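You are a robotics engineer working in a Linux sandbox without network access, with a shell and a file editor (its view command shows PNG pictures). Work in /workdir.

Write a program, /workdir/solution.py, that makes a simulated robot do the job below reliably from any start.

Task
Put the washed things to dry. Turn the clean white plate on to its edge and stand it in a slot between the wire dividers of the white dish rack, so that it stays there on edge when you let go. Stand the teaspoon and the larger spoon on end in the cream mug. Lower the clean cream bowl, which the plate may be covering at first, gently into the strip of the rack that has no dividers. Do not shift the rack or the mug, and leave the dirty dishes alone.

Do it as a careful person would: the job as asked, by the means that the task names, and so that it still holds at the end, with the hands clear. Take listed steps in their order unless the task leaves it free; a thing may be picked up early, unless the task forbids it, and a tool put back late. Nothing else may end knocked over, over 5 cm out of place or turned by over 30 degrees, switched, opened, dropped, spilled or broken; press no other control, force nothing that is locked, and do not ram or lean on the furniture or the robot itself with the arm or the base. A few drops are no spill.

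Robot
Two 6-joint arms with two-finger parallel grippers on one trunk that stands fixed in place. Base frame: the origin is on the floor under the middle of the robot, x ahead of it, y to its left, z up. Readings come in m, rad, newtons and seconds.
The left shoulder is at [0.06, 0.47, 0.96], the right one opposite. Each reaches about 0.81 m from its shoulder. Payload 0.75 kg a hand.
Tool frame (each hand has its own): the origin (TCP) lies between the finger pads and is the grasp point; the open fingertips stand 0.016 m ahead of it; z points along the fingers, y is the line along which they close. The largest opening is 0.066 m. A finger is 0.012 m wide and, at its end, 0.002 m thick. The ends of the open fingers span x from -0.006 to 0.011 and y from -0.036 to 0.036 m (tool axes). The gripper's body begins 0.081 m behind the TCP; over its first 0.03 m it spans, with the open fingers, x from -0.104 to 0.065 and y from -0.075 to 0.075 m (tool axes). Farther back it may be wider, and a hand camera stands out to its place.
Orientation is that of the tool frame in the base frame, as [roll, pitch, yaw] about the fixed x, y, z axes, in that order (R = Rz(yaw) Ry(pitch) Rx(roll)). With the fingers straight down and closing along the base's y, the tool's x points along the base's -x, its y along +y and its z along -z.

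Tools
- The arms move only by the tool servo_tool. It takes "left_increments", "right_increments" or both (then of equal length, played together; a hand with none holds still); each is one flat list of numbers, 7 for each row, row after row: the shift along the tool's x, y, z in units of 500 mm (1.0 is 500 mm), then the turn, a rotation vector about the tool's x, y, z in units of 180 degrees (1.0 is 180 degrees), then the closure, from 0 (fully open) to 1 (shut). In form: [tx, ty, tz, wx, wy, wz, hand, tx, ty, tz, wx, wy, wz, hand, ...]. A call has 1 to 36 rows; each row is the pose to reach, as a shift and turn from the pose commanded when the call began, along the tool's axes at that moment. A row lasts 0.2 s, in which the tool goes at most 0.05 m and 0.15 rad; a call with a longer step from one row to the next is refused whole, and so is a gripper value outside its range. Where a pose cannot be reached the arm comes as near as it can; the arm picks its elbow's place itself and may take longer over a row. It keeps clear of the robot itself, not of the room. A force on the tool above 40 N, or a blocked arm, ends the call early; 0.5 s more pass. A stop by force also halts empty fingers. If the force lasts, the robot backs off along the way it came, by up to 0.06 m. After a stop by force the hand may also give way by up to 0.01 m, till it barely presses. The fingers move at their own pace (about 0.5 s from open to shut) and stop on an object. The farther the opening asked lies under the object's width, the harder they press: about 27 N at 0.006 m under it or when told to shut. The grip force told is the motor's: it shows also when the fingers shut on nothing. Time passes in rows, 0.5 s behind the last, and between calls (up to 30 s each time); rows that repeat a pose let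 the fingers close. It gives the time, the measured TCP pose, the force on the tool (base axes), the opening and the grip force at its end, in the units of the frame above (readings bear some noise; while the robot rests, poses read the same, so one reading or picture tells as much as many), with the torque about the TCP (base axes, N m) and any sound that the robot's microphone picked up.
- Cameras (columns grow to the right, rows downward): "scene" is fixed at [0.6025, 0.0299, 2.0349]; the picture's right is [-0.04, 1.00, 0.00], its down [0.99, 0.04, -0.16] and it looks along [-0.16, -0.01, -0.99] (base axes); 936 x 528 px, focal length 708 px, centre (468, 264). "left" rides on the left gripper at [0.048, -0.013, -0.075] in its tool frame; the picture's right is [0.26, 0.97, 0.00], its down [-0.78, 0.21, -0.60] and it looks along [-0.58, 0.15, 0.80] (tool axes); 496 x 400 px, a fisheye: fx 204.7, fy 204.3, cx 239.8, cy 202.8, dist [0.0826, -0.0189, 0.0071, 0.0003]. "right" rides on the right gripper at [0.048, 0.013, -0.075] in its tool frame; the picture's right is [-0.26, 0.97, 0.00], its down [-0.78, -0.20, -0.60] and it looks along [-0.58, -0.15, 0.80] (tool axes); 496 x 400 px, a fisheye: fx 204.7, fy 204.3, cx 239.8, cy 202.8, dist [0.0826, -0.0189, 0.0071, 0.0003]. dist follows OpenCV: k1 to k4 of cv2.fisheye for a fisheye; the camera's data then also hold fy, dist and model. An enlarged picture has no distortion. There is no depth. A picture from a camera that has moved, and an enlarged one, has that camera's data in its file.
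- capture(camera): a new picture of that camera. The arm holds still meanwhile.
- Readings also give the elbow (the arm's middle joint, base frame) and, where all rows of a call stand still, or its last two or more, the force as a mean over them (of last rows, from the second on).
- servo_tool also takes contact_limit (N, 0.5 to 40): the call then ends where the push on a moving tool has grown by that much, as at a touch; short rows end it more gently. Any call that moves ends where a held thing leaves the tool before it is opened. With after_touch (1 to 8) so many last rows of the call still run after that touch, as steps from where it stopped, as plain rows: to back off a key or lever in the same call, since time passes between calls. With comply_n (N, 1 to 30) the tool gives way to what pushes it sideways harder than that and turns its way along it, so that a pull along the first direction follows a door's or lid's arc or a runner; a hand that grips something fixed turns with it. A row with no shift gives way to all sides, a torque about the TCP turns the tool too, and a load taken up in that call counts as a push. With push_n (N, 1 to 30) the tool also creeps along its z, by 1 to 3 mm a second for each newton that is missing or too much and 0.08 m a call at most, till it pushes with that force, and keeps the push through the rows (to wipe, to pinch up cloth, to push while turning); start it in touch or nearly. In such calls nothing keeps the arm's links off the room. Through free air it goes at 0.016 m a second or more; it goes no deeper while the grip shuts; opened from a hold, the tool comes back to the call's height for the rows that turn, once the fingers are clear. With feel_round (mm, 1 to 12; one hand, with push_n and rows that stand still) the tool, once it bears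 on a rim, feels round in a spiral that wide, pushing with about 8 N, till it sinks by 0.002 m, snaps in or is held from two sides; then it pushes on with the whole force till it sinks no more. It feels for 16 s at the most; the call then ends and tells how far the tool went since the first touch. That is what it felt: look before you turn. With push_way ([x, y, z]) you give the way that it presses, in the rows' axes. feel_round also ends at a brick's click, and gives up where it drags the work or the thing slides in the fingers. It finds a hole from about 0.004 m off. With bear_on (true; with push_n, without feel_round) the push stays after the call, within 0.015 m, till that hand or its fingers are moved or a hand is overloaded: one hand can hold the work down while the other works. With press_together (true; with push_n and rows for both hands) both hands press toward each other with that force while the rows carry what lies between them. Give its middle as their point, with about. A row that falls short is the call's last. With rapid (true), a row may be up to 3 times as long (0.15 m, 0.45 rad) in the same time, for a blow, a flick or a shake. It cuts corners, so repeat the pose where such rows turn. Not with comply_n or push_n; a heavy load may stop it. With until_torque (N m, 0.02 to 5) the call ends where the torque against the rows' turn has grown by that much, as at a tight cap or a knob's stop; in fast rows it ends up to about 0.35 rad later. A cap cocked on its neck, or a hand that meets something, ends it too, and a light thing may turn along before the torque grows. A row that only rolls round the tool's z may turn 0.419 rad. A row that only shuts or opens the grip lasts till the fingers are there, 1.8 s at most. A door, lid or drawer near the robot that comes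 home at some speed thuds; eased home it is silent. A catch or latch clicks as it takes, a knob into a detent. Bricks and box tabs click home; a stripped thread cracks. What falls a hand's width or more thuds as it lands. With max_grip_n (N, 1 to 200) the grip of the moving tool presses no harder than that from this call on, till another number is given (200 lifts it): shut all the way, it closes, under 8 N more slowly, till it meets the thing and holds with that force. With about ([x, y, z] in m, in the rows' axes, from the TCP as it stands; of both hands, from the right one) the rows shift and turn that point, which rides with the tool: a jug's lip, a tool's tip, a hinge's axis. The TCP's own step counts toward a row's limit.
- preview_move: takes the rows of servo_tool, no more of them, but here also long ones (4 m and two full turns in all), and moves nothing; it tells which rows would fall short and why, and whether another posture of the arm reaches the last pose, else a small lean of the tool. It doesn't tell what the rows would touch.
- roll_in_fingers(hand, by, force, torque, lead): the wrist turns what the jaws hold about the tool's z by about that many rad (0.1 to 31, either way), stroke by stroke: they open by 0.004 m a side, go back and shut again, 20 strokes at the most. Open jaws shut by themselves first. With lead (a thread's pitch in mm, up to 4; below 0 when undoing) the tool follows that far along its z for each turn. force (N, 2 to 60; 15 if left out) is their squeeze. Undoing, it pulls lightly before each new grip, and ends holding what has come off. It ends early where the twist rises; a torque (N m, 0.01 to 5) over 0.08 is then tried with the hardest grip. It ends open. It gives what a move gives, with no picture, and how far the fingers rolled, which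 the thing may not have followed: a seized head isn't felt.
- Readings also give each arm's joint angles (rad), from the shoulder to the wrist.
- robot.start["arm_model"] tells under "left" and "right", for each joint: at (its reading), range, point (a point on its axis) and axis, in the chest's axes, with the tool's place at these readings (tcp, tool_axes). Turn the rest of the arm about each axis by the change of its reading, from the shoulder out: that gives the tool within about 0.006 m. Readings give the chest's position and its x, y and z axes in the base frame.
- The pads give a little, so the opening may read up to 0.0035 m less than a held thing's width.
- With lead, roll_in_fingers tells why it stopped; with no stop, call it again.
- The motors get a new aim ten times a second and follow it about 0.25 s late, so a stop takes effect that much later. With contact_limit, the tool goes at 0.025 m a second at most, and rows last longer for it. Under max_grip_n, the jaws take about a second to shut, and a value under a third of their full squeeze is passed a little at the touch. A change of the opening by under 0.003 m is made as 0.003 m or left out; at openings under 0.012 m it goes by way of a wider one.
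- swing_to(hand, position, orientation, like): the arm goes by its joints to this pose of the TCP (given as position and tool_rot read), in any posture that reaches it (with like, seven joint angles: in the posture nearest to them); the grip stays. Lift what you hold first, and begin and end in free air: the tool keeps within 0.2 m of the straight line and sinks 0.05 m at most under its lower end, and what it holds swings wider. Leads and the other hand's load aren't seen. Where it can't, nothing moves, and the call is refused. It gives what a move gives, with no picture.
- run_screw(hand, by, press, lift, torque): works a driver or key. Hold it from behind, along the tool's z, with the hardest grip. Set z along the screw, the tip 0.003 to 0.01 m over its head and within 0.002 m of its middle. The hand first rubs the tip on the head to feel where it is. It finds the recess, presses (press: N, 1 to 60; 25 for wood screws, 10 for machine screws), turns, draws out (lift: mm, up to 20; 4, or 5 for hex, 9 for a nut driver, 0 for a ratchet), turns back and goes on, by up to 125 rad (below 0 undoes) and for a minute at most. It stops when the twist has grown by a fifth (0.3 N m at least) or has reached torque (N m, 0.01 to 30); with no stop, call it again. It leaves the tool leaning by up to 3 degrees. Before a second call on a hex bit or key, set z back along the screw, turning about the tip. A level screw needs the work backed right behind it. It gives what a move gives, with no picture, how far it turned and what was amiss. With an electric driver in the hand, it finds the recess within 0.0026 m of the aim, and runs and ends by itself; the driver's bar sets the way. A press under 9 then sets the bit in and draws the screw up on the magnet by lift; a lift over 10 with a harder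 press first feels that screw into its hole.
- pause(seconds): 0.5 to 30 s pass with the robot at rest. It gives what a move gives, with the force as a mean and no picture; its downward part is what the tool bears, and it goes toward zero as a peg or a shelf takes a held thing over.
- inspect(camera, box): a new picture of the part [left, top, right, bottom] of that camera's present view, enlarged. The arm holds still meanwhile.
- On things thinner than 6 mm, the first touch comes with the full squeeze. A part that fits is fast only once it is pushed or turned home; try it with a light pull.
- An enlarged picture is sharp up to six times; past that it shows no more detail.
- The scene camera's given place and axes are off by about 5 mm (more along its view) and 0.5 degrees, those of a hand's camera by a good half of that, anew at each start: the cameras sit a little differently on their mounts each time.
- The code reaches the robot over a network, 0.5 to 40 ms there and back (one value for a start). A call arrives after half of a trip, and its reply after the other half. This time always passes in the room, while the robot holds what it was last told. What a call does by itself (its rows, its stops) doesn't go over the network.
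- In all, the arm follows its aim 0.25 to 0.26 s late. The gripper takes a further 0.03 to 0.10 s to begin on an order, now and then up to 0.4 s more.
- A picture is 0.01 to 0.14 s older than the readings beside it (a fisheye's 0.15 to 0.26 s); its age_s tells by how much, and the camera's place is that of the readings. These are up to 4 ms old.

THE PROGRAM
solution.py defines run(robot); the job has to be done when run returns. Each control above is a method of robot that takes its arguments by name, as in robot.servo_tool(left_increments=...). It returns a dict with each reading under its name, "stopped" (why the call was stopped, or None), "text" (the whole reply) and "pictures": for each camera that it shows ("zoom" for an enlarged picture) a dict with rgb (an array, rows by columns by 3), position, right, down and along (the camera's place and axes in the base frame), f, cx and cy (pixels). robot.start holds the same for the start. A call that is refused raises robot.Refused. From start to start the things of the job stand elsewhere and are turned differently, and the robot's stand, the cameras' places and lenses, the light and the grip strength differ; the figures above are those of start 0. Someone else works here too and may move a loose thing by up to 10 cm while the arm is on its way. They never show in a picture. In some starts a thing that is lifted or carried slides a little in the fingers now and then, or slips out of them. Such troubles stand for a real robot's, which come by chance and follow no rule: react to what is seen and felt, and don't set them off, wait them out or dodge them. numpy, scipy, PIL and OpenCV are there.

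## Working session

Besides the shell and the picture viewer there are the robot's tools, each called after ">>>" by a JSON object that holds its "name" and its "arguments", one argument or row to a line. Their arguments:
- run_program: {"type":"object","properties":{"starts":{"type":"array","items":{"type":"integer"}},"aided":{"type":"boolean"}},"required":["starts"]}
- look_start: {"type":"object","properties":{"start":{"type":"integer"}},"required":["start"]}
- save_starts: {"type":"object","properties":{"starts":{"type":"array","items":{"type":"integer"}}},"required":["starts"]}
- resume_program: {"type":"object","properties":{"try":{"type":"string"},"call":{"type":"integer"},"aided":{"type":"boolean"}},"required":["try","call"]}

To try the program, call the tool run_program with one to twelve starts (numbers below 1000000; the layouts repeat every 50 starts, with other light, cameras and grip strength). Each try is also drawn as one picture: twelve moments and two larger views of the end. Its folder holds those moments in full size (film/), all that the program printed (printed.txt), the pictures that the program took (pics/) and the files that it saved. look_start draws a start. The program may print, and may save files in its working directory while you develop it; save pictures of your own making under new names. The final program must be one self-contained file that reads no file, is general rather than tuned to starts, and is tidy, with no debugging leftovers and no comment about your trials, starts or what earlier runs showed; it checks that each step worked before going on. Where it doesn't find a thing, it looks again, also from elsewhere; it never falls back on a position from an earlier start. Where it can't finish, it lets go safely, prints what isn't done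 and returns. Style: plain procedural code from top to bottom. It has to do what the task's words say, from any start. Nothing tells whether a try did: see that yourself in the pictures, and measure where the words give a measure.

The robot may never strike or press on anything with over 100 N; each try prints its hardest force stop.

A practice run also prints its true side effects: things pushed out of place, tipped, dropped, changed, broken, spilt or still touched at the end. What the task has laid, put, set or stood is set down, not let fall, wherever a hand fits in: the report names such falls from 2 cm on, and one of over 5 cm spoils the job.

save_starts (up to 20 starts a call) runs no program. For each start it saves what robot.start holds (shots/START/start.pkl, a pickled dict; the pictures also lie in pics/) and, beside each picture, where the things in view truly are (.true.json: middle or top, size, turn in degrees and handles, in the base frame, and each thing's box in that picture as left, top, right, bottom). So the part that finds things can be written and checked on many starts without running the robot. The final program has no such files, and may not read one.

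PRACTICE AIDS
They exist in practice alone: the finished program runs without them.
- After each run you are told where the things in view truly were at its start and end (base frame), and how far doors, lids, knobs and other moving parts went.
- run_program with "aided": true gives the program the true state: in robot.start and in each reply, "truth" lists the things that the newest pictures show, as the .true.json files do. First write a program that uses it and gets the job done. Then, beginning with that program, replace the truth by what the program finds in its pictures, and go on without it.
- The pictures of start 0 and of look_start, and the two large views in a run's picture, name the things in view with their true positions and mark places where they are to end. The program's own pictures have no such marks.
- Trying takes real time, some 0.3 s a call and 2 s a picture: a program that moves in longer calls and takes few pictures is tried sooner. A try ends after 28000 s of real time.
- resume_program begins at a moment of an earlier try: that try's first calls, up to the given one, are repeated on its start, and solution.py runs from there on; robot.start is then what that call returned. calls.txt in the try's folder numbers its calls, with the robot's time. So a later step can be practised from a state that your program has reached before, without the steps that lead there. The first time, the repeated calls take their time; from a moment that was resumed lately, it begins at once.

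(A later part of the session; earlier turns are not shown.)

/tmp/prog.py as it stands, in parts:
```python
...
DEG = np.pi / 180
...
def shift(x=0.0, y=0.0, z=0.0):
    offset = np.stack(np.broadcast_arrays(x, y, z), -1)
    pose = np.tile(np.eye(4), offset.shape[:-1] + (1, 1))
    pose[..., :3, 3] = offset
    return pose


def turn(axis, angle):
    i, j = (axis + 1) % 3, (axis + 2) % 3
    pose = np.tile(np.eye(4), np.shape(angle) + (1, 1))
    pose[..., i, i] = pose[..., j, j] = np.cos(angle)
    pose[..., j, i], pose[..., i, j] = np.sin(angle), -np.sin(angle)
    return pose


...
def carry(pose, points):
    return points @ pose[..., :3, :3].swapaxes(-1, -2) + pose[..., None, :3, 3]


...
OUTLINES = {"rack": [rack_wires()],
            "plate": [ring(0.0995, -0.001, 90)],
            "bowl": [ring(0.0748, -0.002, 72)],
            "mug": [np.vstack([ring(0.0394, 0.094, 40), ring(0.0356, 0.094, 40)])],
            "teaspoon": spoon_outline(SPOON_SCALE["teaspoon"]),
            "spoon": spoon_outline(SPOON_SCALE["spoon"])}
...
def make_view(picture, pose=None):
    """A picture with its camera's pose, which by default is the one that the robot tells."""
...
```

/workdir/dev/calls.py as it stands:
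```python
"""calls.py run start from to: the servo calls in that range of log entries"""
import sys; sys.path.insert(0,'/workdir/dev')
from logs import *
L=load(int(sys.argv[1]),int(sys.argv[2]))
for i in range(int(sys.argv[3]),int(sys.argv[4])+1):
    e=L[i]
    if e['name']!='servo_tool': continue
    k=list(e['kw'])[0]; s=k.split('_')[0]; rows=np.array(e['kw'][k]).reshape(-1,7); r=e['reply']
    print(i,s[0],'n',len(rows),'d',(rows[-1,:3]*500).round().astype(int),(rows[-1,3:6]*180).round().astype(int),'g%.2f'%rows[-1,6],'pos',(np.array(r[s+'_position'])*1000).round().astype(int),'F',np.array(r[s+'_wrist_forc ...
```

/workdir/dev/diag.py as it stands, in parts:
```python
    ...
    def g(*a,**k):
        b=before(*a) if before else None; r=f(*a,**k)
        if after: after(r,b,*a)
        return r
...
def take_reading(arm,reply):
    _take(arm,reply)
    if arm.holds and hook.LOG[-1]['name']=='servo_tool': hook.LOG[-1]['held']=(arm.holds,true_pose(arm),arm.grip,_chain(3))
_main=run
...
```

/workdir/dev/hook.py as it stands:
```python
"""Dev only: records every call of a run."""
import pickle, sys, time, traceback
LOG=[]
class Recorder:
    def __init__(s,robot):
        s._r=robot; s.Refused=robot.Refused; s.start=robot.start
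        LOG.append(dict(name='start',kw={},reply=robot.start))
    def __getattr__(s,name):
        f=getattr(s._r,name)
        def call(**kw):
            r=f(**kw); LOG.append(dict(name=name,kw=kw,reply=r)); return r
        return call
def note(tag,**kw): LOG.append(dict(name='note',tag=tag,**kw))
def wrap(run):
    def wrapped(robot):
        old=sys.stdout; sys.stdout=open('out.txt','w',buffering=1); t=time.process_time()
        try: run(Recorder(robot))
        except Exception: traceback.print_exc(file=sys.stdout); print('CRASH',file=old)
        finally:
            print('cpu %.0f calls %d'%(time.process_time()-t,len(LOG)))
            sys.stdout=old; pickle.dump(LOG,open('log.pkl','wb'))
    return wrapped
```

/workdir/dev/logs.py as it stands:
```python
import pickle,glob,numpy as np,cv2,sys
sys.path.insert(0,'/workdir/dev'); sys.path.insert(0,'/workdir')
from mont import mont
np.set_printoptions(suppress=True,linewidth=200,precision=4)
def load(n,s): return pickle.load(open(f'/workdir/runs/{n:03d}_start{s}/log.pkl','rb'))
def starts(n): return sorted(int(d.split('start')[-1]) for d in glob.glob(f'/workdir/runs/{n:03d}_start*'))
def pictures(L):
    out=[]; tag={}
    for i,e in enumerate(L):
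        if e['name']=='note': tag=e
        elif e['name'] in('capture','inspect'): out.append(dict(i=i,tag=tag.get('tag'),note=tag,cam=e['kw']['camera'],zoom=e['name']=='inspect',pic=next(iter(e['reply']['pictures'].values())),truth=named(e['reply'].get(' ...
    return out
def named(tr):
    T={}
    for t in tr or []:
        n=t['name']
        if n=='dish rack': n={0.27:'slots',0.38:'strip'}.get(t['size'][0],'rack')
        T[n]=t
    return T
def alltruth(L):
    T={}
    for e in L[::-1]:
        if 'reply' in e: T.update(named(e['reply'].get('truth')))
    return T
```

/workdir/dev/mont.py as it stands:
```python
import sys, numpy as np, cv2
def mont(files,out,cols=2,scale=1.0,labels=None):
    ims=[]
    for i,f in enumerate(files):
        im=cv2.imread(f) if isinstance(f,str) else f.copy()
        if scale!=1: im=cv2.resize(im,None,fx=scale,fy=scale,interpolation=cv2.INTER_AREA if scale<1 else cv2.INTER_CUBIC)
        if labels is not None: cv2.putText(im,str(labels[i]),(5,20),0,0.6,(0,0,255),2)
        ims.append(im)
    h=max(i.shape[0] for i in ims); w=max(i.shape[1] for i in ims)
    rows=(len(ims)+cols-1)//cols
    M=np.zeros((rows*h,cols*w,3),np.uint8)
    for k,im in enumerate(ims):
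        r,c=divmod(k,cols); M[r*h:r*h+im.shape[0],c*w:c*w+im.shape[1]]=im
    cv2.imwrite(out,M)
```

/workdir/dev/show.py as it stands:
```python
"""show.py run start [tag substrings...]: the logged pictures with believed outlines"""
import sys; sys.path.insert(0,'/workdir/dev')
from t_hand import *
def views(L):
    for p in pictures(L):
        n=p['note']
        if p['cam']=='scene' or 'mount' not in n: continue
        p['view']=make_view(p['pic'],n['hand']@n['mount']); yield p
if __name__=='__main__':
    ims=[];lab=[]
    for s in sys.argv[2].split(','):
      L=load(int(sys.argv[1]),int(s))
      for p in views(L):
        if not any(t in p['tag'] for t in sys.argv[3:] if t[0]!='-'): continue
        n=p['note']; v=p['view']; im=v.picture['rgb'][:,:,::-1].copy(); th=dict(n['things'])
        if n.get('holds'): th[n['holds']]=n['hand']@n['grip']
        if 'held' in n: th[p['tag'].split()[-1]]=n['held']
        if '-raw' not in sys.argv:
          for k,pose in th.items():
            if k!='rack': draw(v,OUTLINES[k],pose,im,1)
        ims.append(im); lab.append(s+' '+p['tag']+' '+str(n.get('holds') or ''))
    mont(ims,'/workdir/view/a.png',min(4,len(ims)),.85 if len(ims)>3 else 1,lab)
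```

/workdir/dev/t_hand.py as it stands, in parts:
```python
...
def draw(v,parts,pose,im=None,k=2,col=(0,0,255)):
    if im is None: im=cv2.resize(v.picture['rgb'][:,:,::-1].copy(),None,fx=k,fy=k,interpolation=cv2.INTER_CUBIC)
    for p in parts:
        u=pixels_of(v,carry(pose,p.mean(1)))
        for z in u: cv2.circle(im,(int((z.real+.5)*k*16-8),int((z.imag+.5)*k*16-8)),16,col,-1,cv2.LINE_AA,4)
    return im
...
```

```bash
cd /workdir && cat > dev/insert.py <<'EOF'
"""insert.py run name [starts]: true and believed pose of the held thing in the rack's frame during put"""
import sys; sys.path.insert(0,'/workdir/dev')
from show import *
NM={'plate':'side plate','bowl':'cereal bowl'}; n=sys.argv[2]
for s in (starts(int(sys.argv[1])) if len(sys.argv)<4 else eval(sys.argv[3])):
    L=load(int(sys.argv[1]),s); rack=None; tr=None
    for i,e in enumerate(L):
        if 'things' in e: rack=e['things']['rack']
        T=named(e.get('reply',{}).get('truth'))
        if 'strip' in T: tr=shift(*T['strip']['top'][:2],.9)@turn(Z,(T['strip']['yaw']+90)*DEG)@shift(.083); ry=T['strip']['yaw']
        if 'held' in e and e['held'][0]==n and ('<put<' in '<'+e['held'][3]+'<'):
            t=T.get(NM[n])
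            if not t: continue
            P=np.linalg.inv(rack)@e['held'][1]@e['held'][2]@shift(z={'plate':-.01,'bowl':-.034}[n]); c=carry(np.linalg.inv(tr),np.array([t['centre']]))[0]
            print(s,i,'true',(c*1000).round().astype(int),t['tilt'],(t['yaw']-ry)%180-90,'bel',(P[:3,3]*1000).round().astype(int),'%.0f %.0f'%(np.degrees(np.arccos(P[2,2])),np.degrees(np.arctan2(P[1,2],P[0,2]))%180-90),'F',np.round(e['reply']['left_wrist_force']).astype(int))
EOF
sed -i 's/_chain(3))$/_chain(4))/' dev/diag.py; python3 - <<'EOF'
import sys; sys.path.insert(0,'/workdir/dev')
from logs import *
L=load(17,4)
print([(i,e['held'][3]) for i,e in enumerate(L) if 'held' in e][:14])
EOF
```

```text
[(41, 'follow<slide<pick'), (42, 'follow<slide<pick'), (43, 'follow<travel<line_up'), (44, 'follow<travel<line_up'), (45, 'follow<travel<line_up'), (46, 'follow<travel<line_up'), (47, 'follow<slide<settle'), (58, 'follow<slide<settle'), (59, 'follow<slide<put'), (60, 'follow<slide<back_off'), (63, 'follow<travel<line_up'), (64, 'follow<slide<settle'), (65, 'follow<slide<settle'), (76, 'follow<slide<settle')]
```

```bash
cd /workdir && sed -i "s/('<put<' in '<'+e\['held'\]\[3\]+'<')/('<put<' in '<'+e['held'][3]+'<' or 'settle' in e['held'][3])/" dev/insert.py && python3 dev/insert.py 17 plate; python3 dev/show.py 17 4 "line_up<put" && python3 -c "
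import cv2;print(cv2.imread('/workdir/view/a.png').shape)"; cat dev/mont.py
```

```text
4 47 true [ 34 121 212] 89 1.0 bel [ 45 120 210] 90 0 F [-13  12 -18]
4 58 true [ 46 124 214] 86 1.0 bel [ 45 120 212] 90 0 F [-13  13 -18]
4 59 true [ 44 124 198] 88 1.0 bel [ 45 118 196] 93 -1 F [ 7 -8 30]
4 64 true [ 48 122 208] 86 1.0 bel [ 45 118 204] 90 0 F [ 7 -5 -2]
4 65 true [ 48 122 215] 87 1.0 bel [ 45 118 211] 90 -0 F [ -1  -2 -13]
4 76 true [ 45 123 217] 87 1.0 bel [ 43 121 219] 91 -0 F [ -4   1 -10]
4 77 true [ 44 124 216] 87 2.0 bel [ 42 122 218] 91 0 F [-10  10 -15]
4 78 true [ 47 124 209] 86 1.0 bel [ 44 121 211] 90 0 F [-12  14 -19]
4 79 true [ 43 123 198] 86 1.0 bel [ 43 117 197] 93 -1 F [  7 -10  32]
4 84 true [ 47 121 202] 86 2.0 bel [ 44 118 200] 89 -0 F [ 5 -4 -6]
4 85 true [ 45 122 212] 87 2.0 bel [ 42 119 211] 90 -0 F [ 7 -5 -3]
4 96 true [ 40 124 231] 88 2.0 bel [ 40 121 231] 92 0 F [-16  12 -22]
4 97 true [ 44 122 213] 86 1.0 bel [ 44 120 212] 90 -0 F [-14  12 -18]
4 98 true [ 43 124 198] 87 1.0 bel [ 46 118 194] 93 -1 F [  9 -11  32]
4 103 true [ 43 122 215] 86 2.0 bel [ 44 119 210] 90 -0 F [10 -9  2]
4 114 true [ 50 115 209] 90 3.0 bel [ 42 119 211] 90 -0 F [ 16 -16  12]
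4 115 true [ 51 120 165] 90 4.0 bel [ 44 125 167] 90 0 F [ 15 -15   8]
4 116 true [ 50 124 135] 90 4.0 bel [ 42 129 137] 90 0 F [ 14 -15   5]
4 117 true [ 51 125 124] 90 3.0 bel [ 45 129 126] 91 -0 F [ 11 -11   8]
(4220, 1688, 3)
import sys, numpy as np, cv2
def mont(files,out,cols=2,scale=1.0,labels=None):
    ims=[]
    for i,f in enumerate(files):
        im=cv2.imread(f) if isinstance(f,str) else f.copy()
        if scale!=1: im=cv2.resize(im,None,fx=scale,fy=scale,interpolation=cv2.INTER_AREA if scale<1 else cv2.INTER_CUBIC)
        if labels is not None: cv2.putText(im,str(labels[i]),(5,20),0,0.6,(0,0,255),2)
        ims.append(im)
    h=max(i.shape[0] for i in ims); w=max(i.shape[1] for i in ims)
    rows=(len(ims)+cols-1)//cols
    M=np.zeros((rows*h,cols*w,3),np.uint8)
    for k,im in enumerate(ims):
        r,c=divmod(k,cols); M[r*h:r*h+im.shape[0],c*w:c*w+im.shape[1]]=im
    cv2.imwrite(out,M)
```

```bash
cd /workdir && cat > dev/show.py <<'EOF'
"""show.py run start i1,i2,.. | tag [-raw]: the logged pictures with believed outlines (held thing: as believed next)"""
import sys; sys.path.insert(0,'/workdir/dev')
from t_hand import *
def views(L):
    for p in pictures(L):
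        n=p['note']
        if p['cam']=='scene' or 'mount' not in n: continue
        p['view']=make_view(p['pic'],n['hand']@n['mount']); yield p
if __name__=='__main__':
    ims=[];lab=[]; W=640
    for s in sys.argv[2].split(','):
      L=load(int(sys.argv[1]),int(s)); sel=sys.argv[3].split(',')
      for p in views(L):
        if not any((t==str(p['i'])) if t.isdigit() else t in p['tag'] for t in sel): continue
        n=p['note']; v=p['view']; k=W/max(v.image.shape[:2]); im=cv2.resize(v.picture['rgb'][:,:,::-1].copy(),None,fx=k,fy=k,interpolation=cv2.INTER_CUBIC); th=dict(n['things'])
        nx=next((e for e in L[p['i']:] if e['name']=='note' and 'things' in e and not e['tag'].startswith(p['tag'][:8])),n); th=dict(nx['things']) if '-next' in sys.argv else th
        h=[e for e in L[:p['i']] if 'held' in e][-1:]; g=next((e for e in L[p['i']:] if 'held' in e),None)
        if h and g and 'line_up' in p['tag']:
            o=[e for e in L[:p['i']] if e['name']=='note' and e.get('holds')][-1]; th[g['held'][0]]=o['hand']@g['held'][2]
        if '-raw' not in sys.argv:
          for nm,pose in th.items():
            if nm!='rack' or '-rack' in sys.argv: draw(v,OUTLINES[nm],pose,im,k)
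        ims.append(im); lab.append('%s #%d %s %s'%(s,p['i'],p['cam'][0],p['tag'].split('<')[0]))
    ims=ims[:9]; mont(ims,'/workdir/view/a.png',min(3,len(ims)) if len(ims)!=4 else 2,1 if len(ims)<5 else .75,lab)
EOF
python3 dev/show.py 17 4 55,57,111,113
```

```text
(no output)
```

View /workdir/view/a.png

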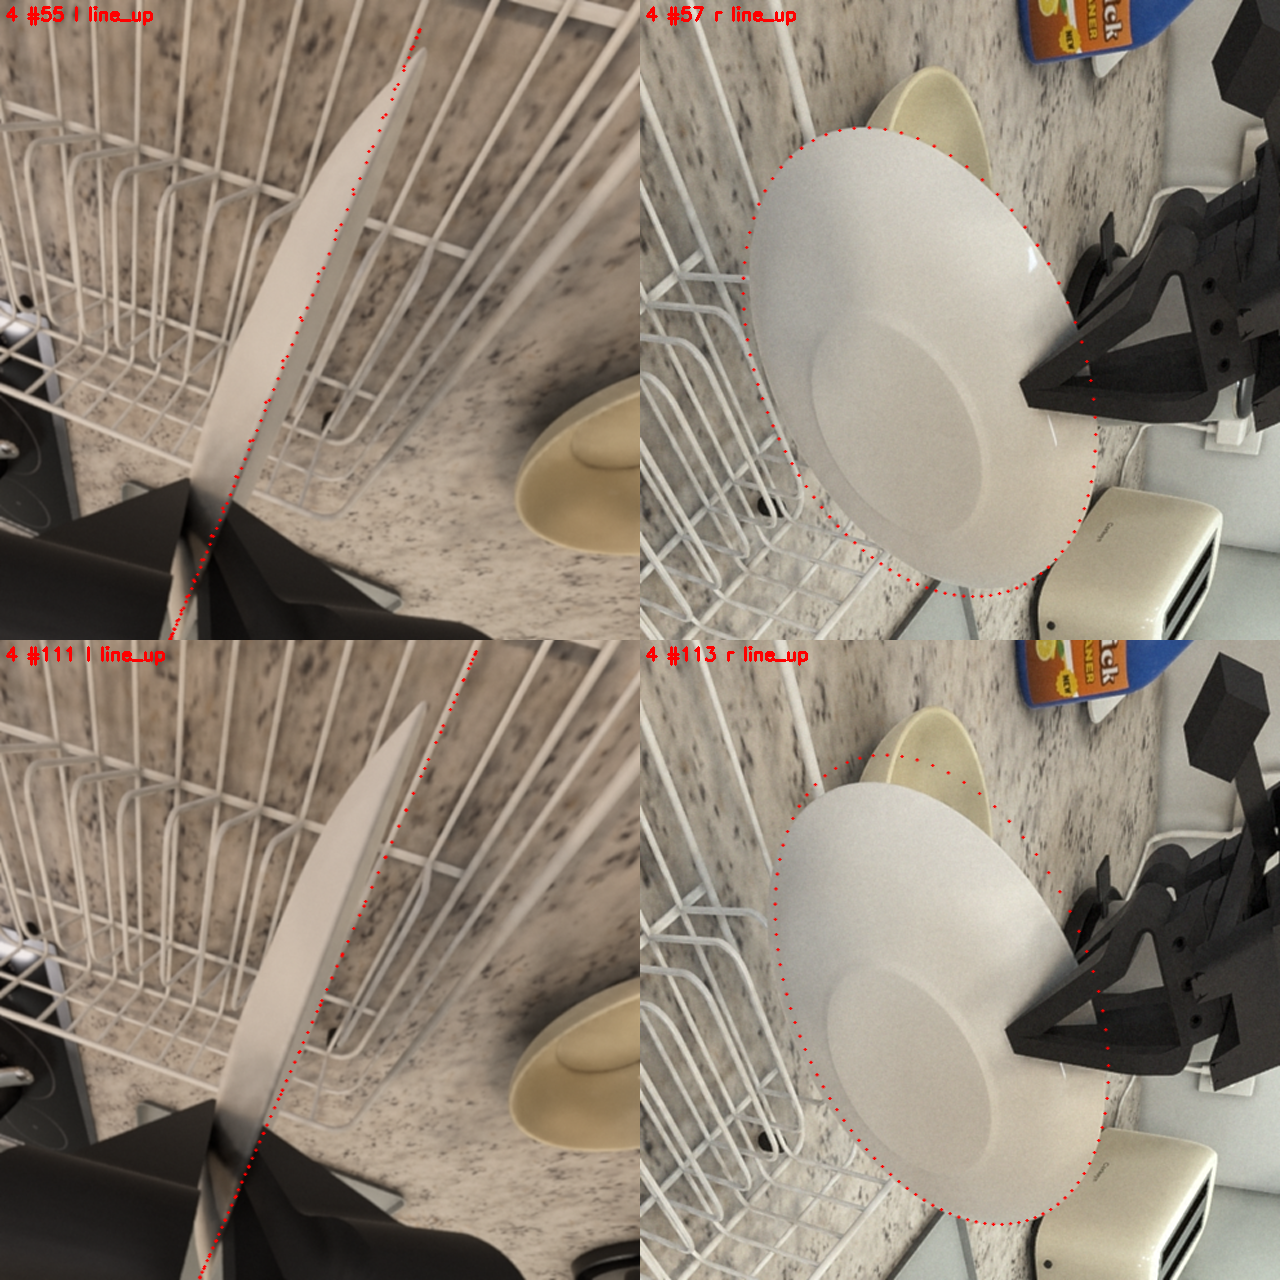

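```bash
cd /workdir && python3 - <<'EOF'
import sys; sys.path.insert(0,'/workdir/dev')
from show import *
L=load(17,4); last=None
for i,e in enumerate(L[:200]):
    t=named(e.get('reply',{}).get('truth')).get('teaspoon')
    if t and (t['centre']!=last or 148<=i<=158): print(i,e['name'],e['reply']['time'],t['centre'],t['yaw'],e['reply']['right_position']); last=t['centre']
for r in (15,16,17):
  for s in starts(r):
    L=load(r,s); g0=None; rack=None
    for i,e in enumerate(L):
        if 'things' in e: rack=e['things']['rack']
        T=named(e.get('reply',{}).get('truth'))
        if 'strip' in T: tr=shift(*T['strip']['top'][:2],.9)@turn(Z,(T['strip']['yaw']+90)*DEG)@shift(.083); ry=T['strip']['yaw']
        if 'held' in e and isinstance(e['held'],tuple) and e['held'][0]=='plate':
            if g0 is None: g0=e['held'][2]
            t=T.get('side plate')
            if t and t['tilt']>70 and 'put' in e['held'][3]+('put' if r==17 and 'settle' in e['held'][3] else '') and t['centre'][2]>1.1:
                P=np.linalg.inv(rack)@e['held'][1]@g0@shift(z=-.01); c=carry(np.linalg.inv(tr),np.array([t['centre']]))[0]
                print(r,s,i,'true-nominal',((c-P[:3,3])*1000).round(),'tilt',t['tilt'],'%.1f'%np.degrees(np.arccos(P[2,2])),'yaw',(t['yaw']-ry)%180-90,'%.1f'%(np.degrees(np.arctan2(P[1,2],P[0,2]))%180-90),'n',P[1,2].round(),'side',np.sign(g0[1,3]))
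EOF
```

```text
0 start 0.0 [0.339, -0.353, 0.907] -4.0 [0.3006, -0.4702, 1.1584]
148 servo_tool 196.5 [0.339, -0.353, 0.907] -4.0 [0.2998, -0.3511, 1.0086]Traceback (most recent call last):
  File "<stdin>", line 6, in <module>
KeyError: 'time'
```

```bash
cd /workdir && cat > /tmp/q.py <<'EOF'
import sys; sys.path.insert(0,'/workdir/dev')
from show import *
L=load(17,4); last=None
for i,e in enumerate(L[:200]):
    t=named(e.get('reply',{}).get('truth')).get('teaspoon')
    if t and (t['centre']!=last or 148<=i<=158): print(i,e['name'],t['centre'],t['yaw']); last=t['centre']
for r in (15,16,17):
  for s in starts(r):
    L=load(r,s); g0=None; rack=None
    for i,e in enumerate(L):
        if 'things' in e: rack=e['things']['rack']
        T=named(e.get('reply',{}).get('truth'))
        if 'strip' in T: tr=shift(*T['strip']['top'][:2],.9)@turn(Z,(T['strip']['yaw']+90)*DEG)@shift(.083); ry=T['strip']['yaw']
        if 'held' in e and isinstance(e['held'],tuple) and e['held'][0]=='plate':
            if g0 is None: g0=e['held'][2]
            t=T.get('side plate')
            if t and t['tilt']>70 and 'put' in e['held'][3]+('put' if r==17 and 'settle' in e['held'][3] else '') and t['centre'][2]>1.1:
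                P=np.linalg.inv(rack)@e['held'][1]@g0@shift(z=-.01); c=carry(np.linalg.inv(tr),np.array([t['centre']]))[0]
                print(r,s,i,'true-nominal',((c-P[:3,3])*1000).round(),'tilt',t['tilt'],'%.1f'%np.degrees(np.arccos(P[2,2])),'yaw',(t['yaw']-ry)%180-90,'%.1f'%(np.degrees(np.arctan2(P[1,2],P[0,2]))%180-90),'n',P[1,2].round(),'side',np.sign(g0[1,3]))
EOF
python3 /tmp/q.py
```

```text
0 start [0.339, -0.353, 0.907] -4.0
148 servo_tool [0.339, -0.353, 0.907] -4.0
150 capture [0.339, -0.353, 0.907] -4.0
151 servo_tool [0.339, -0.353, 0.907] -4.0
152 servo_tool [0.348, -0.417, 0.907] -1.0
153 servo_tool [0.348, -0.417, 0.907] -1.0
154 servo_tool [0.348, -0.417, 0.907] -1.0
155 servo_tool [0.348, -0.417, 0.907] -1.0
156 servo_tool [0.348, -0.417, 0.907] -1.0
157 servo_tool [0.348, -0.417, 0.907] -1.0
158 servo_tool [0.348, -0.417, 0.907] -1.0
17 4 47 true-nominal [-11.   1.   2.] tilt 89 90.3 yaw 1.0 0.1 n 1.0 side 1.0
17 4 58 true-nominal [-6.  0.  2.] tilt 86 88.2 yaw 1.0 2.1 n 1.0 side 1.0
17 4 64 true-nominal [-4.  0.  5.] tilt 86 87.7 yaw 1.0 2.1 n 1.0 side 1.0
17 4 65 true-nominal [-4.  1.  4.] tilt 87 88.1 yaw 1.0 1.7 n 1.0 side 1.0
17 4 76 true-nominal [-4. -1.  3.] tilt 87 88.4 yaw 1.0 1.6 n 1.0 side 1.0
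17 4 77 true-nominal [-4. -1.  3.] tilt 87 88.4 yaw 2.0 2.0 n 1.0 side 1.0
17 4 78 true-nominal [-4. -0.  3.] tilt 86 87.3 yaw 1.0 2.2 n 1.0 side 1.0
17 4 84 true-nominal [-3. -0.  7.] tilt 86 86.7 yaw 2.0 1.7 n 1.0 side 1.0
17 4 85 true-nominal [-4. -0.  6.] tilt 87 87.7 yaw 2.0 1.8 n 1.0 side 1.0
17 4 96 true-nominal [-2.  0.  7.] tilt 88 89.2 yaw 2.0 1.2 n 1.0 side 1.0
17 4 97 true-nominal [-2. -0.  8.] tilt 86 87.5 yaw 1.0 0.7 n 1.0 side 1.0
17 4 103 true-nominal [-3.  0. 12.] tilt 86 87.4 yaw 2.0 0.9 n 1.0 side 1.0
17 4 114 true-nominal [-3.  1. 12.] tilt 90 90.4 yaw 3.0 0.4 n 1.0 side 1.0
```

```bash
cd /workdir && python3 dev/insert.py 17 bowl; python3 dev/calls.py 17 4 476 500;  python3 dev/calls.py 17 4 372 376; python3 dev/calls.py 17 4 414 422; python3 - <<'EOF'
import sys; sys.path.insert(0,'/workdir/dev')
from show import *
L=load(17,4)
for i in range(494,505):
    t=named(L[i].get('reply',{}).get('truth')).get('cereal bowl')
    if t: print(i,t)
for s in starts(16):
    L=load(16,s); t=[x for x in (named(e.get('reply',{}).get('truth')).get('cereal bowl') for e in L) if x][-1]; print(s,t['centre'],t.get('tilt'))
EOF
```

```text
4 465 true [-64 -75 168] 6 -40.0 bel [-71 -80 172] 0 55 F [-11  19 -15]
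4 477 true [ -70 -113  171] 1 -45.0 bel [ -68 -112  169] 0 -88 F [ 1  1 -2]
4 478 true [ -72 -114  171] 1 -45.0 bel [ -70 -112  170] 0 -90 F [ 1 -1 -4]
4 479 true [ -72 -112  170] 1 -45.0 bel [ -70 -111  169] 0 26 F [ -2   6 -10]
4 480 true [ -71 -112  169] 1 -45.0 bel [ -69 -110  168] 0 -3 F [ 0 -1 -8]
4 490 true [ -74 -111  182] 0 -46.0 bel [ -73 -109  184] 1 39 F [-11  17 -17]
4 491 true [ -71 -111  182] 0 -46.0 bel [ -70 -109  183] 1 22 F [-6  8 -6]
4 492 true [ -70 -111  169] 2 -46.0 bel [ -68 -109  170] 0 15 F [-13  21 -17]
4 493 true [ -69 -113  168] 1 -46.0 bel [ -68 -110  170] 0 64 F [ 5 -8  5]
4 494 true [ -71 -114   86] 3 -46.0 bel [ -72 -112   87] 1 33 F [ 13 -19   1]
4 495 true [ -71 -112   74] 13 -43.0 bel [ -77 -110   74] 0 -27 F [ 13 -21   2]
4 496 true [ -69 -112   67] 19 -43.0 bel [ -77 -110   63] 1 38 F [  8 -12   3]
476 l n 5 d [-7 25 15] [-5 -2  4] g1.00 pos [ 314    3 1095] F [-10  16 -10] w0.0112 bend0.97 
477 l n 2 d [-1  5 -5] [-1  1  0] g1.00 pos [ 316   -2 1098] F [ 1  1 -2] w0.0112 bend0.97 
478 l n 2 d [-1  0 -4] [0 0 0] g1.00 pos [ 314   -2 1098] F [ 1 -1 -4] w0.0112 bend0.97 
479 l n 2 d [ 0 -1 -4] [0 0 0] g1.00 pos [ 314   -1 1097] F [ -2   6 -10] w0.0112 bend0.97 
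480 l n 2 d [ 0  1 -4] [0 0 0] g1.00 pos [ 315    0 1097] F [ 0 -1 -8] w0.0112 bend0.96 
481 r n 16 d [  21   37 -101] [-50  -2  14] g0.59 pos [ 272 -341 1317] F [6 1 7] w0.0272 bend1.38 
490 l n 2 d [ 1  2 -2] [ 0 -1  1] g1.00 pos [ 313    0 1109] F [-11  17 -17] w0.0112 bend0.93 
491 l n 2 d [ 3 -2 10] [1 0 0] g1.00 pos [ 316    1 1109] F [-6  8 -6] w0.0112 bend0.93 
492 l n 2 d [-1 -2  9] [1 0 0] g1.00 pos [ 318    0 1097] F [-13  21 -17] w0.0112 bend0.94 
493 l n 2 d [-2  2 -2] [0 0 0] g1.00 pos [ 318   -2 1096] F [ 5 -8  5] w0.0112 bend0.94 
494 l n 8 d [ -4 -28  61] [0 0 0] g1.00 pos [ 315   -4 1015] F [ 13 -19   1] w0.0112 bend1.22 
495 l n 4 d [ -5 -10  13] [-1  1  0] g1.00 pos [ 309   -1 1001] F [ 13 -21   2] w0.0112 bend1.32 
496 l n 7 d [ 1 -9 20] [0 0 0] g1.00 pos [308  -1 988] F [  8 -12   3] w0.0111 bend1.38 
497 l n 3 d [0 0 0] [0 0 0] g0.55 pos [307  -1 988] F [  7 -14   4] w0.0301 bend1.38 
498 l n 7 d [  4   4 -70] [0 0 0] g0.55 pos [ 307   23 1044] F [  0  -1 -10] w0.0301 bend1.32 
499 l n 18 d [ -5  31 -91] [ -10    1 -101] g0.55 pos [ 301   30 1140] F [ 2 -1 -9] w0.0301 bend1.14 
500 l n 14 d [-16  -1 -70] [ -1  -7 -75] g0.55 pos [ 290   48 1211] F [ 2 -2 -9] w0.0301 bend1.00 
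372 r n 3 d [24 -7  0] [0 0 2] g1.00 pos [ 482 -258 1139] F [17 -1  2] w0.0092 bend1.49 
373 r n 2 d [15 -3 -5] [ 0  0 -2] g1.00 pos [ 476 -258 1152] F [12 -1  0] w0.0092 bend1.49 
374 r n 7 d [-50 -12  14] [0 0 0] g1.00 pos [ 469 -258 1114] F [ 3 -1  5] w0.0092 bend1.62 
375 r n 5 d [ 35  16 -12] [0 0 2] g1.00 pos [ 476 -258 1148] F [-11   0  -6] w0.0092 bend1.51 
376 l n 18 d [-227  173  -54] [-32  -2  17] g0.45 pos [ 420  223 1258] F [ 12 -13  14] w0.0357 bend1.04 
414 r n 6 d [ 6 -1  6] [  1 -20  -1] g1.00 pos [ 507 -255 1138] F [-8  0 -8] w0.0092 bend1.29 
415 r n 2 d [12 -5 -5] [ 0  0 -2] g1.00 pos [ 503 -254 1145] F [ 6  0 -6] w0.0092 bend1.28 
416 r n 2 d [ 6 -1 -4] [ 0  0 -1] g1.00 pos [ 501 -254 1150] F [ 0  1 -8] w0.0092 bend1.28 
417 r n 7 d [-49  -4  19] [0 0 0] g1.00 pos [ 497 -256 1104] F [19  2  3] w0.0092 bend1.43 
418 r n 8 d [-49  -1  13] [0 1 1] g1.00 pos [ 497 -265 1069] F [ 2 -1  5] w0.0092 bend1.54 
419 r n 11 d [-33   2  16] [1 0 2] g1.00 pos [ 503 -265 1031] F [4 0 4] w0.0092 bend1.58 
420 r n 3 d [0 0 0] [0 0 0] g0.59 pos [ 503 -265 1031] F [-4  0 -2] w0.0272 bend1.58 
421 r n 7 d [ -1  -1 -70] [0 0 0] g0.59 pos [ 504 -327 1048] F [-5  2 -6] w0.0272 bend1.52 
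422 r n 18 d [ 110  -24 -139] [ 13 -38 -83] g0.59 pos [ 478 -408 1202] F [ 1  1 -6] w0.0272 bend1.06 
494 {'name': 'cereal bowl', 'centre': [0.329, -0.068, 0.986], 'size': [0.15, 0.148, 0.068], 'yaw': 134.0, 'tilt': 3, 'foot_top_z': [0.948, 1.025]}
495 {'name': 'cereal bowl', 'centre': [0.329, -0.066, 0.974], 'size': [0.15, 0.148, 0.068], 'yaw': 137.0, 'tilt': 13, 'foot_top_z': [0.918, 1.03]}
496 {'name': 'cereal bowl', 'centre': [0.331, -0.066, 0.967], 'size': [0.15, 0.148, 0.068], 'yaw': 137.0, 'tilt': 19, 'foot_top_z': [0.901, 1.033]}
497 {'name': 'cereal bowl', 'centre': [0.331, -0.066, 0.967], 'size': [0.15, 0.148, 0.068], 'yaw': 137.0, 'tilt': 19, 'foot_top_z': [0.902, 1.033]}
498 {'name': 'cereal bowl', 'centre': [0.331, -0.066, 0.967], 'size': [0.15, 0.148, 0.068], 'yaw': 137.0, 'tilt': 19, 'foot_top_z': [0.902, 1.033]}
499 {'name': 'cereal bowl', 'centre': [0.331, -0.066, 0.967], 'size': [0.15, 0.148, 0.068], 'yaw': 137.0, 'tilt': 19, 'foot_top_z': [0.902, 1.033]}
500 {'name': 'cereal bowl', 'centre': [0.331, -0.066, 0.967], 'size': [0.15, 0.148, 0.068], 'yaw': 137.0, 'tilt': 19, 'foot_top_z': [0.902, 1.033]}
501 {'name': 'cereal bowl', 'centre': [0.331, -0.066, 0.967], 'size': [0.15, 0.148, 0.068], 'yaw': 137.0, 'tilt': 19, 'foot_top_z': [0.902, 1.033]}
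503 {'name': 'cereal bowl', 'centre': [0.331, -0.066, 0.967], 'size': [0.15, 0.148, 0.068], 'yaw': 137.0, 'tilt': 19, 'foot_top_z': [0.902, 1.033]}
1 [0.46, 0.38, 0.934] 0
9 [0.56, 0.38, 0.934] 0
62 [0.51, 0.33, 0.934] 0
73 [0.362, -0.012, 0.967] 22
85 [0.46, 0.33, 0.934] 0
130 [0.51, 0.33, 0.934] 0
```

```bash
cd /workdir && python3 dev/show.py 17 4 369,371,395,397,411,413; python3 - <<'EOF'
import sys; sys.path.insert(0,'/workdir/dev')
from show import *
L=load(17,4)
for i in range(348,425):
    t=named(L[i].get('reply',{}).get('truth')).get('spoon')
    if t and 'held' in L[i]:
        P=L[i]['held'][1]@L[i]['held'][2]; print(i,t['centre'],t['yaw'],t.get('tilt'),'bel',(P@shift(z=.009))[:3,3].round(3),'pitch %.0f az %.0f tilt %.0f'%(np.degrees(np.arcsin(P[2,0])),np.degrees(np.arctan2(P[1,0],P[0,0])),np.degrees(np.arccos(P[2,2]))))
print(alltruth(L)['strip'])
EOF
```

```text
350 [0.304, -0.306, 0.924] 178.0 9 bel [ 0.318 -0.303  0.929] pitch 3 az 178 tilt 4
351 [0.312, -0.302, 0.982] 178.0 8 bel [ 0.325 -0.299  0.988] pitch 0 az 178 tilt 1
352 [0.397, -0.26, 1.064] 102.0 8 bel [ 0.402 -0.264  1.07 ] pitch -3 az 102 tilt 15
353 [0.475, -0.281, 1.154] 28.0 21 bel [ 0.471 -0.28   1.157] pitch 22 az 28 tilt 26
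354 [0.489, -0.298, 1.187] 1.0 28 bel [ 0.484 -0.293  1.189] pitch 29 az 0 tilt 29
357 [0.477, -0.272, 1.096] -31.0 41 bel [ 0.473 -0.262  1.103] pitch -17 az -32 tilt 32
358 [0.498, -0.274, 1.108] -49.0 75 bel [ 0.497 -0.264  1.119] pitch -66 az -52 tilt 70
359 [0.497, -0.273, 1.106] -50.0 75 bel [ 0.496 -0.263  1.117] pitch -66 az -52 tilt 70
360 [0.497, -0.27, 1.104] -50.0 75 bel [ 0.496 -0.26   1.115] pitch -66 az -53 tilt 70
372 [0.489, -0.262, 1.11] -58.0 75 bel [ 0.502 -0.26   1.101] pitch -67 az -55 tilt 70
373 [0.484, -0.261, 1.123] -55.0 75 bel [ 0.496 -0.259  1.115] pitch -66 az -53 tilt 70
374 [0.479, -0.262, 1.084] -50.0 75 bel [ 0.491 -0.26   1.077] pitch -65 az -48 tilt 70
375 [0.484, -0.262, 1.118] -56.0 75 bel [ 0.497 -0.26   1.11 ] pitch -66 az -54 tilt 70
379 [0.474, -0.265, 1.094] -29.0 36 bel [ 0.488 -0.263  1.087] pitch -12 az -28 tilt 26
380 [0.492, -0.29, 1.188] 0.0 26 bel [ 0.507 -0.286  1.183] pitch 28 az 4 tilt 29
383 [0.469, -0.266, 1.112] -30.0 39 bel [ 0.484 -0.265  1.106] pitch -15 az -29 tilt 29
384 [0.483, -0.267, 1.129] -52.0 75 bel [ 0.496 -0.266  1.121] pitch -65 az -51 tilt 69
385 [0.484, -0.266, 1.126] -53.0 76 bel [ 0.496 -0.264  1.118] pitch -66 az -51 tilt 70
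386 [0.483, -0.264, 1.126] -53.0 76 bel [ 0.495 -0.262  1.118] pitch -66 az -51 tilt 70
401 [0.503, -0.259, 1.12] -42.0 88 bel [ 0.511 -0.259  1.121] pitch -65 az -82 tilt 65
402 [0.505, -0.257, 1.116] -41.0 89 bel [ 0.513 -0.257  1.118] pitch -66 az -84 tilt 66
414 [0.508, -0.262, 1.109] -89.0 69 bel [ 0.516 -0.255  1.106] pitch -66 az -88 tilt 66
415 [0.506, -0.261, 1.115] -86.0 69 bel [ 0.513 -0.255  1.112] pitch -66 az -86 tilt 66
416 [0.503, -0.26, 1.12] -84.0 69 bel [ 0.511 -0.254  1.117] pitch -66 az -84 tilt 66
417 [0.501, -0.262, 1.074] -81.0 68 bel [ 0.509 -0.256  1.071] pitch -65 az -81 tilt 65
418 [0.501, -0.271, 1.039] -78.0 69 bel [ 0.509 -0.265  1.036] pitch -66 az -79 tilt 66
419 [0.506, -0.272, 1.001] -84.0 69 bel [ 0.515 -0.266  0.998] pitch -66 az -84 tilt 66
{'name': 'dish rack', 'top': [0.317, 0.05, 0.924], 'size': [0.38, 0.134], 'yaw': -90.0}
```

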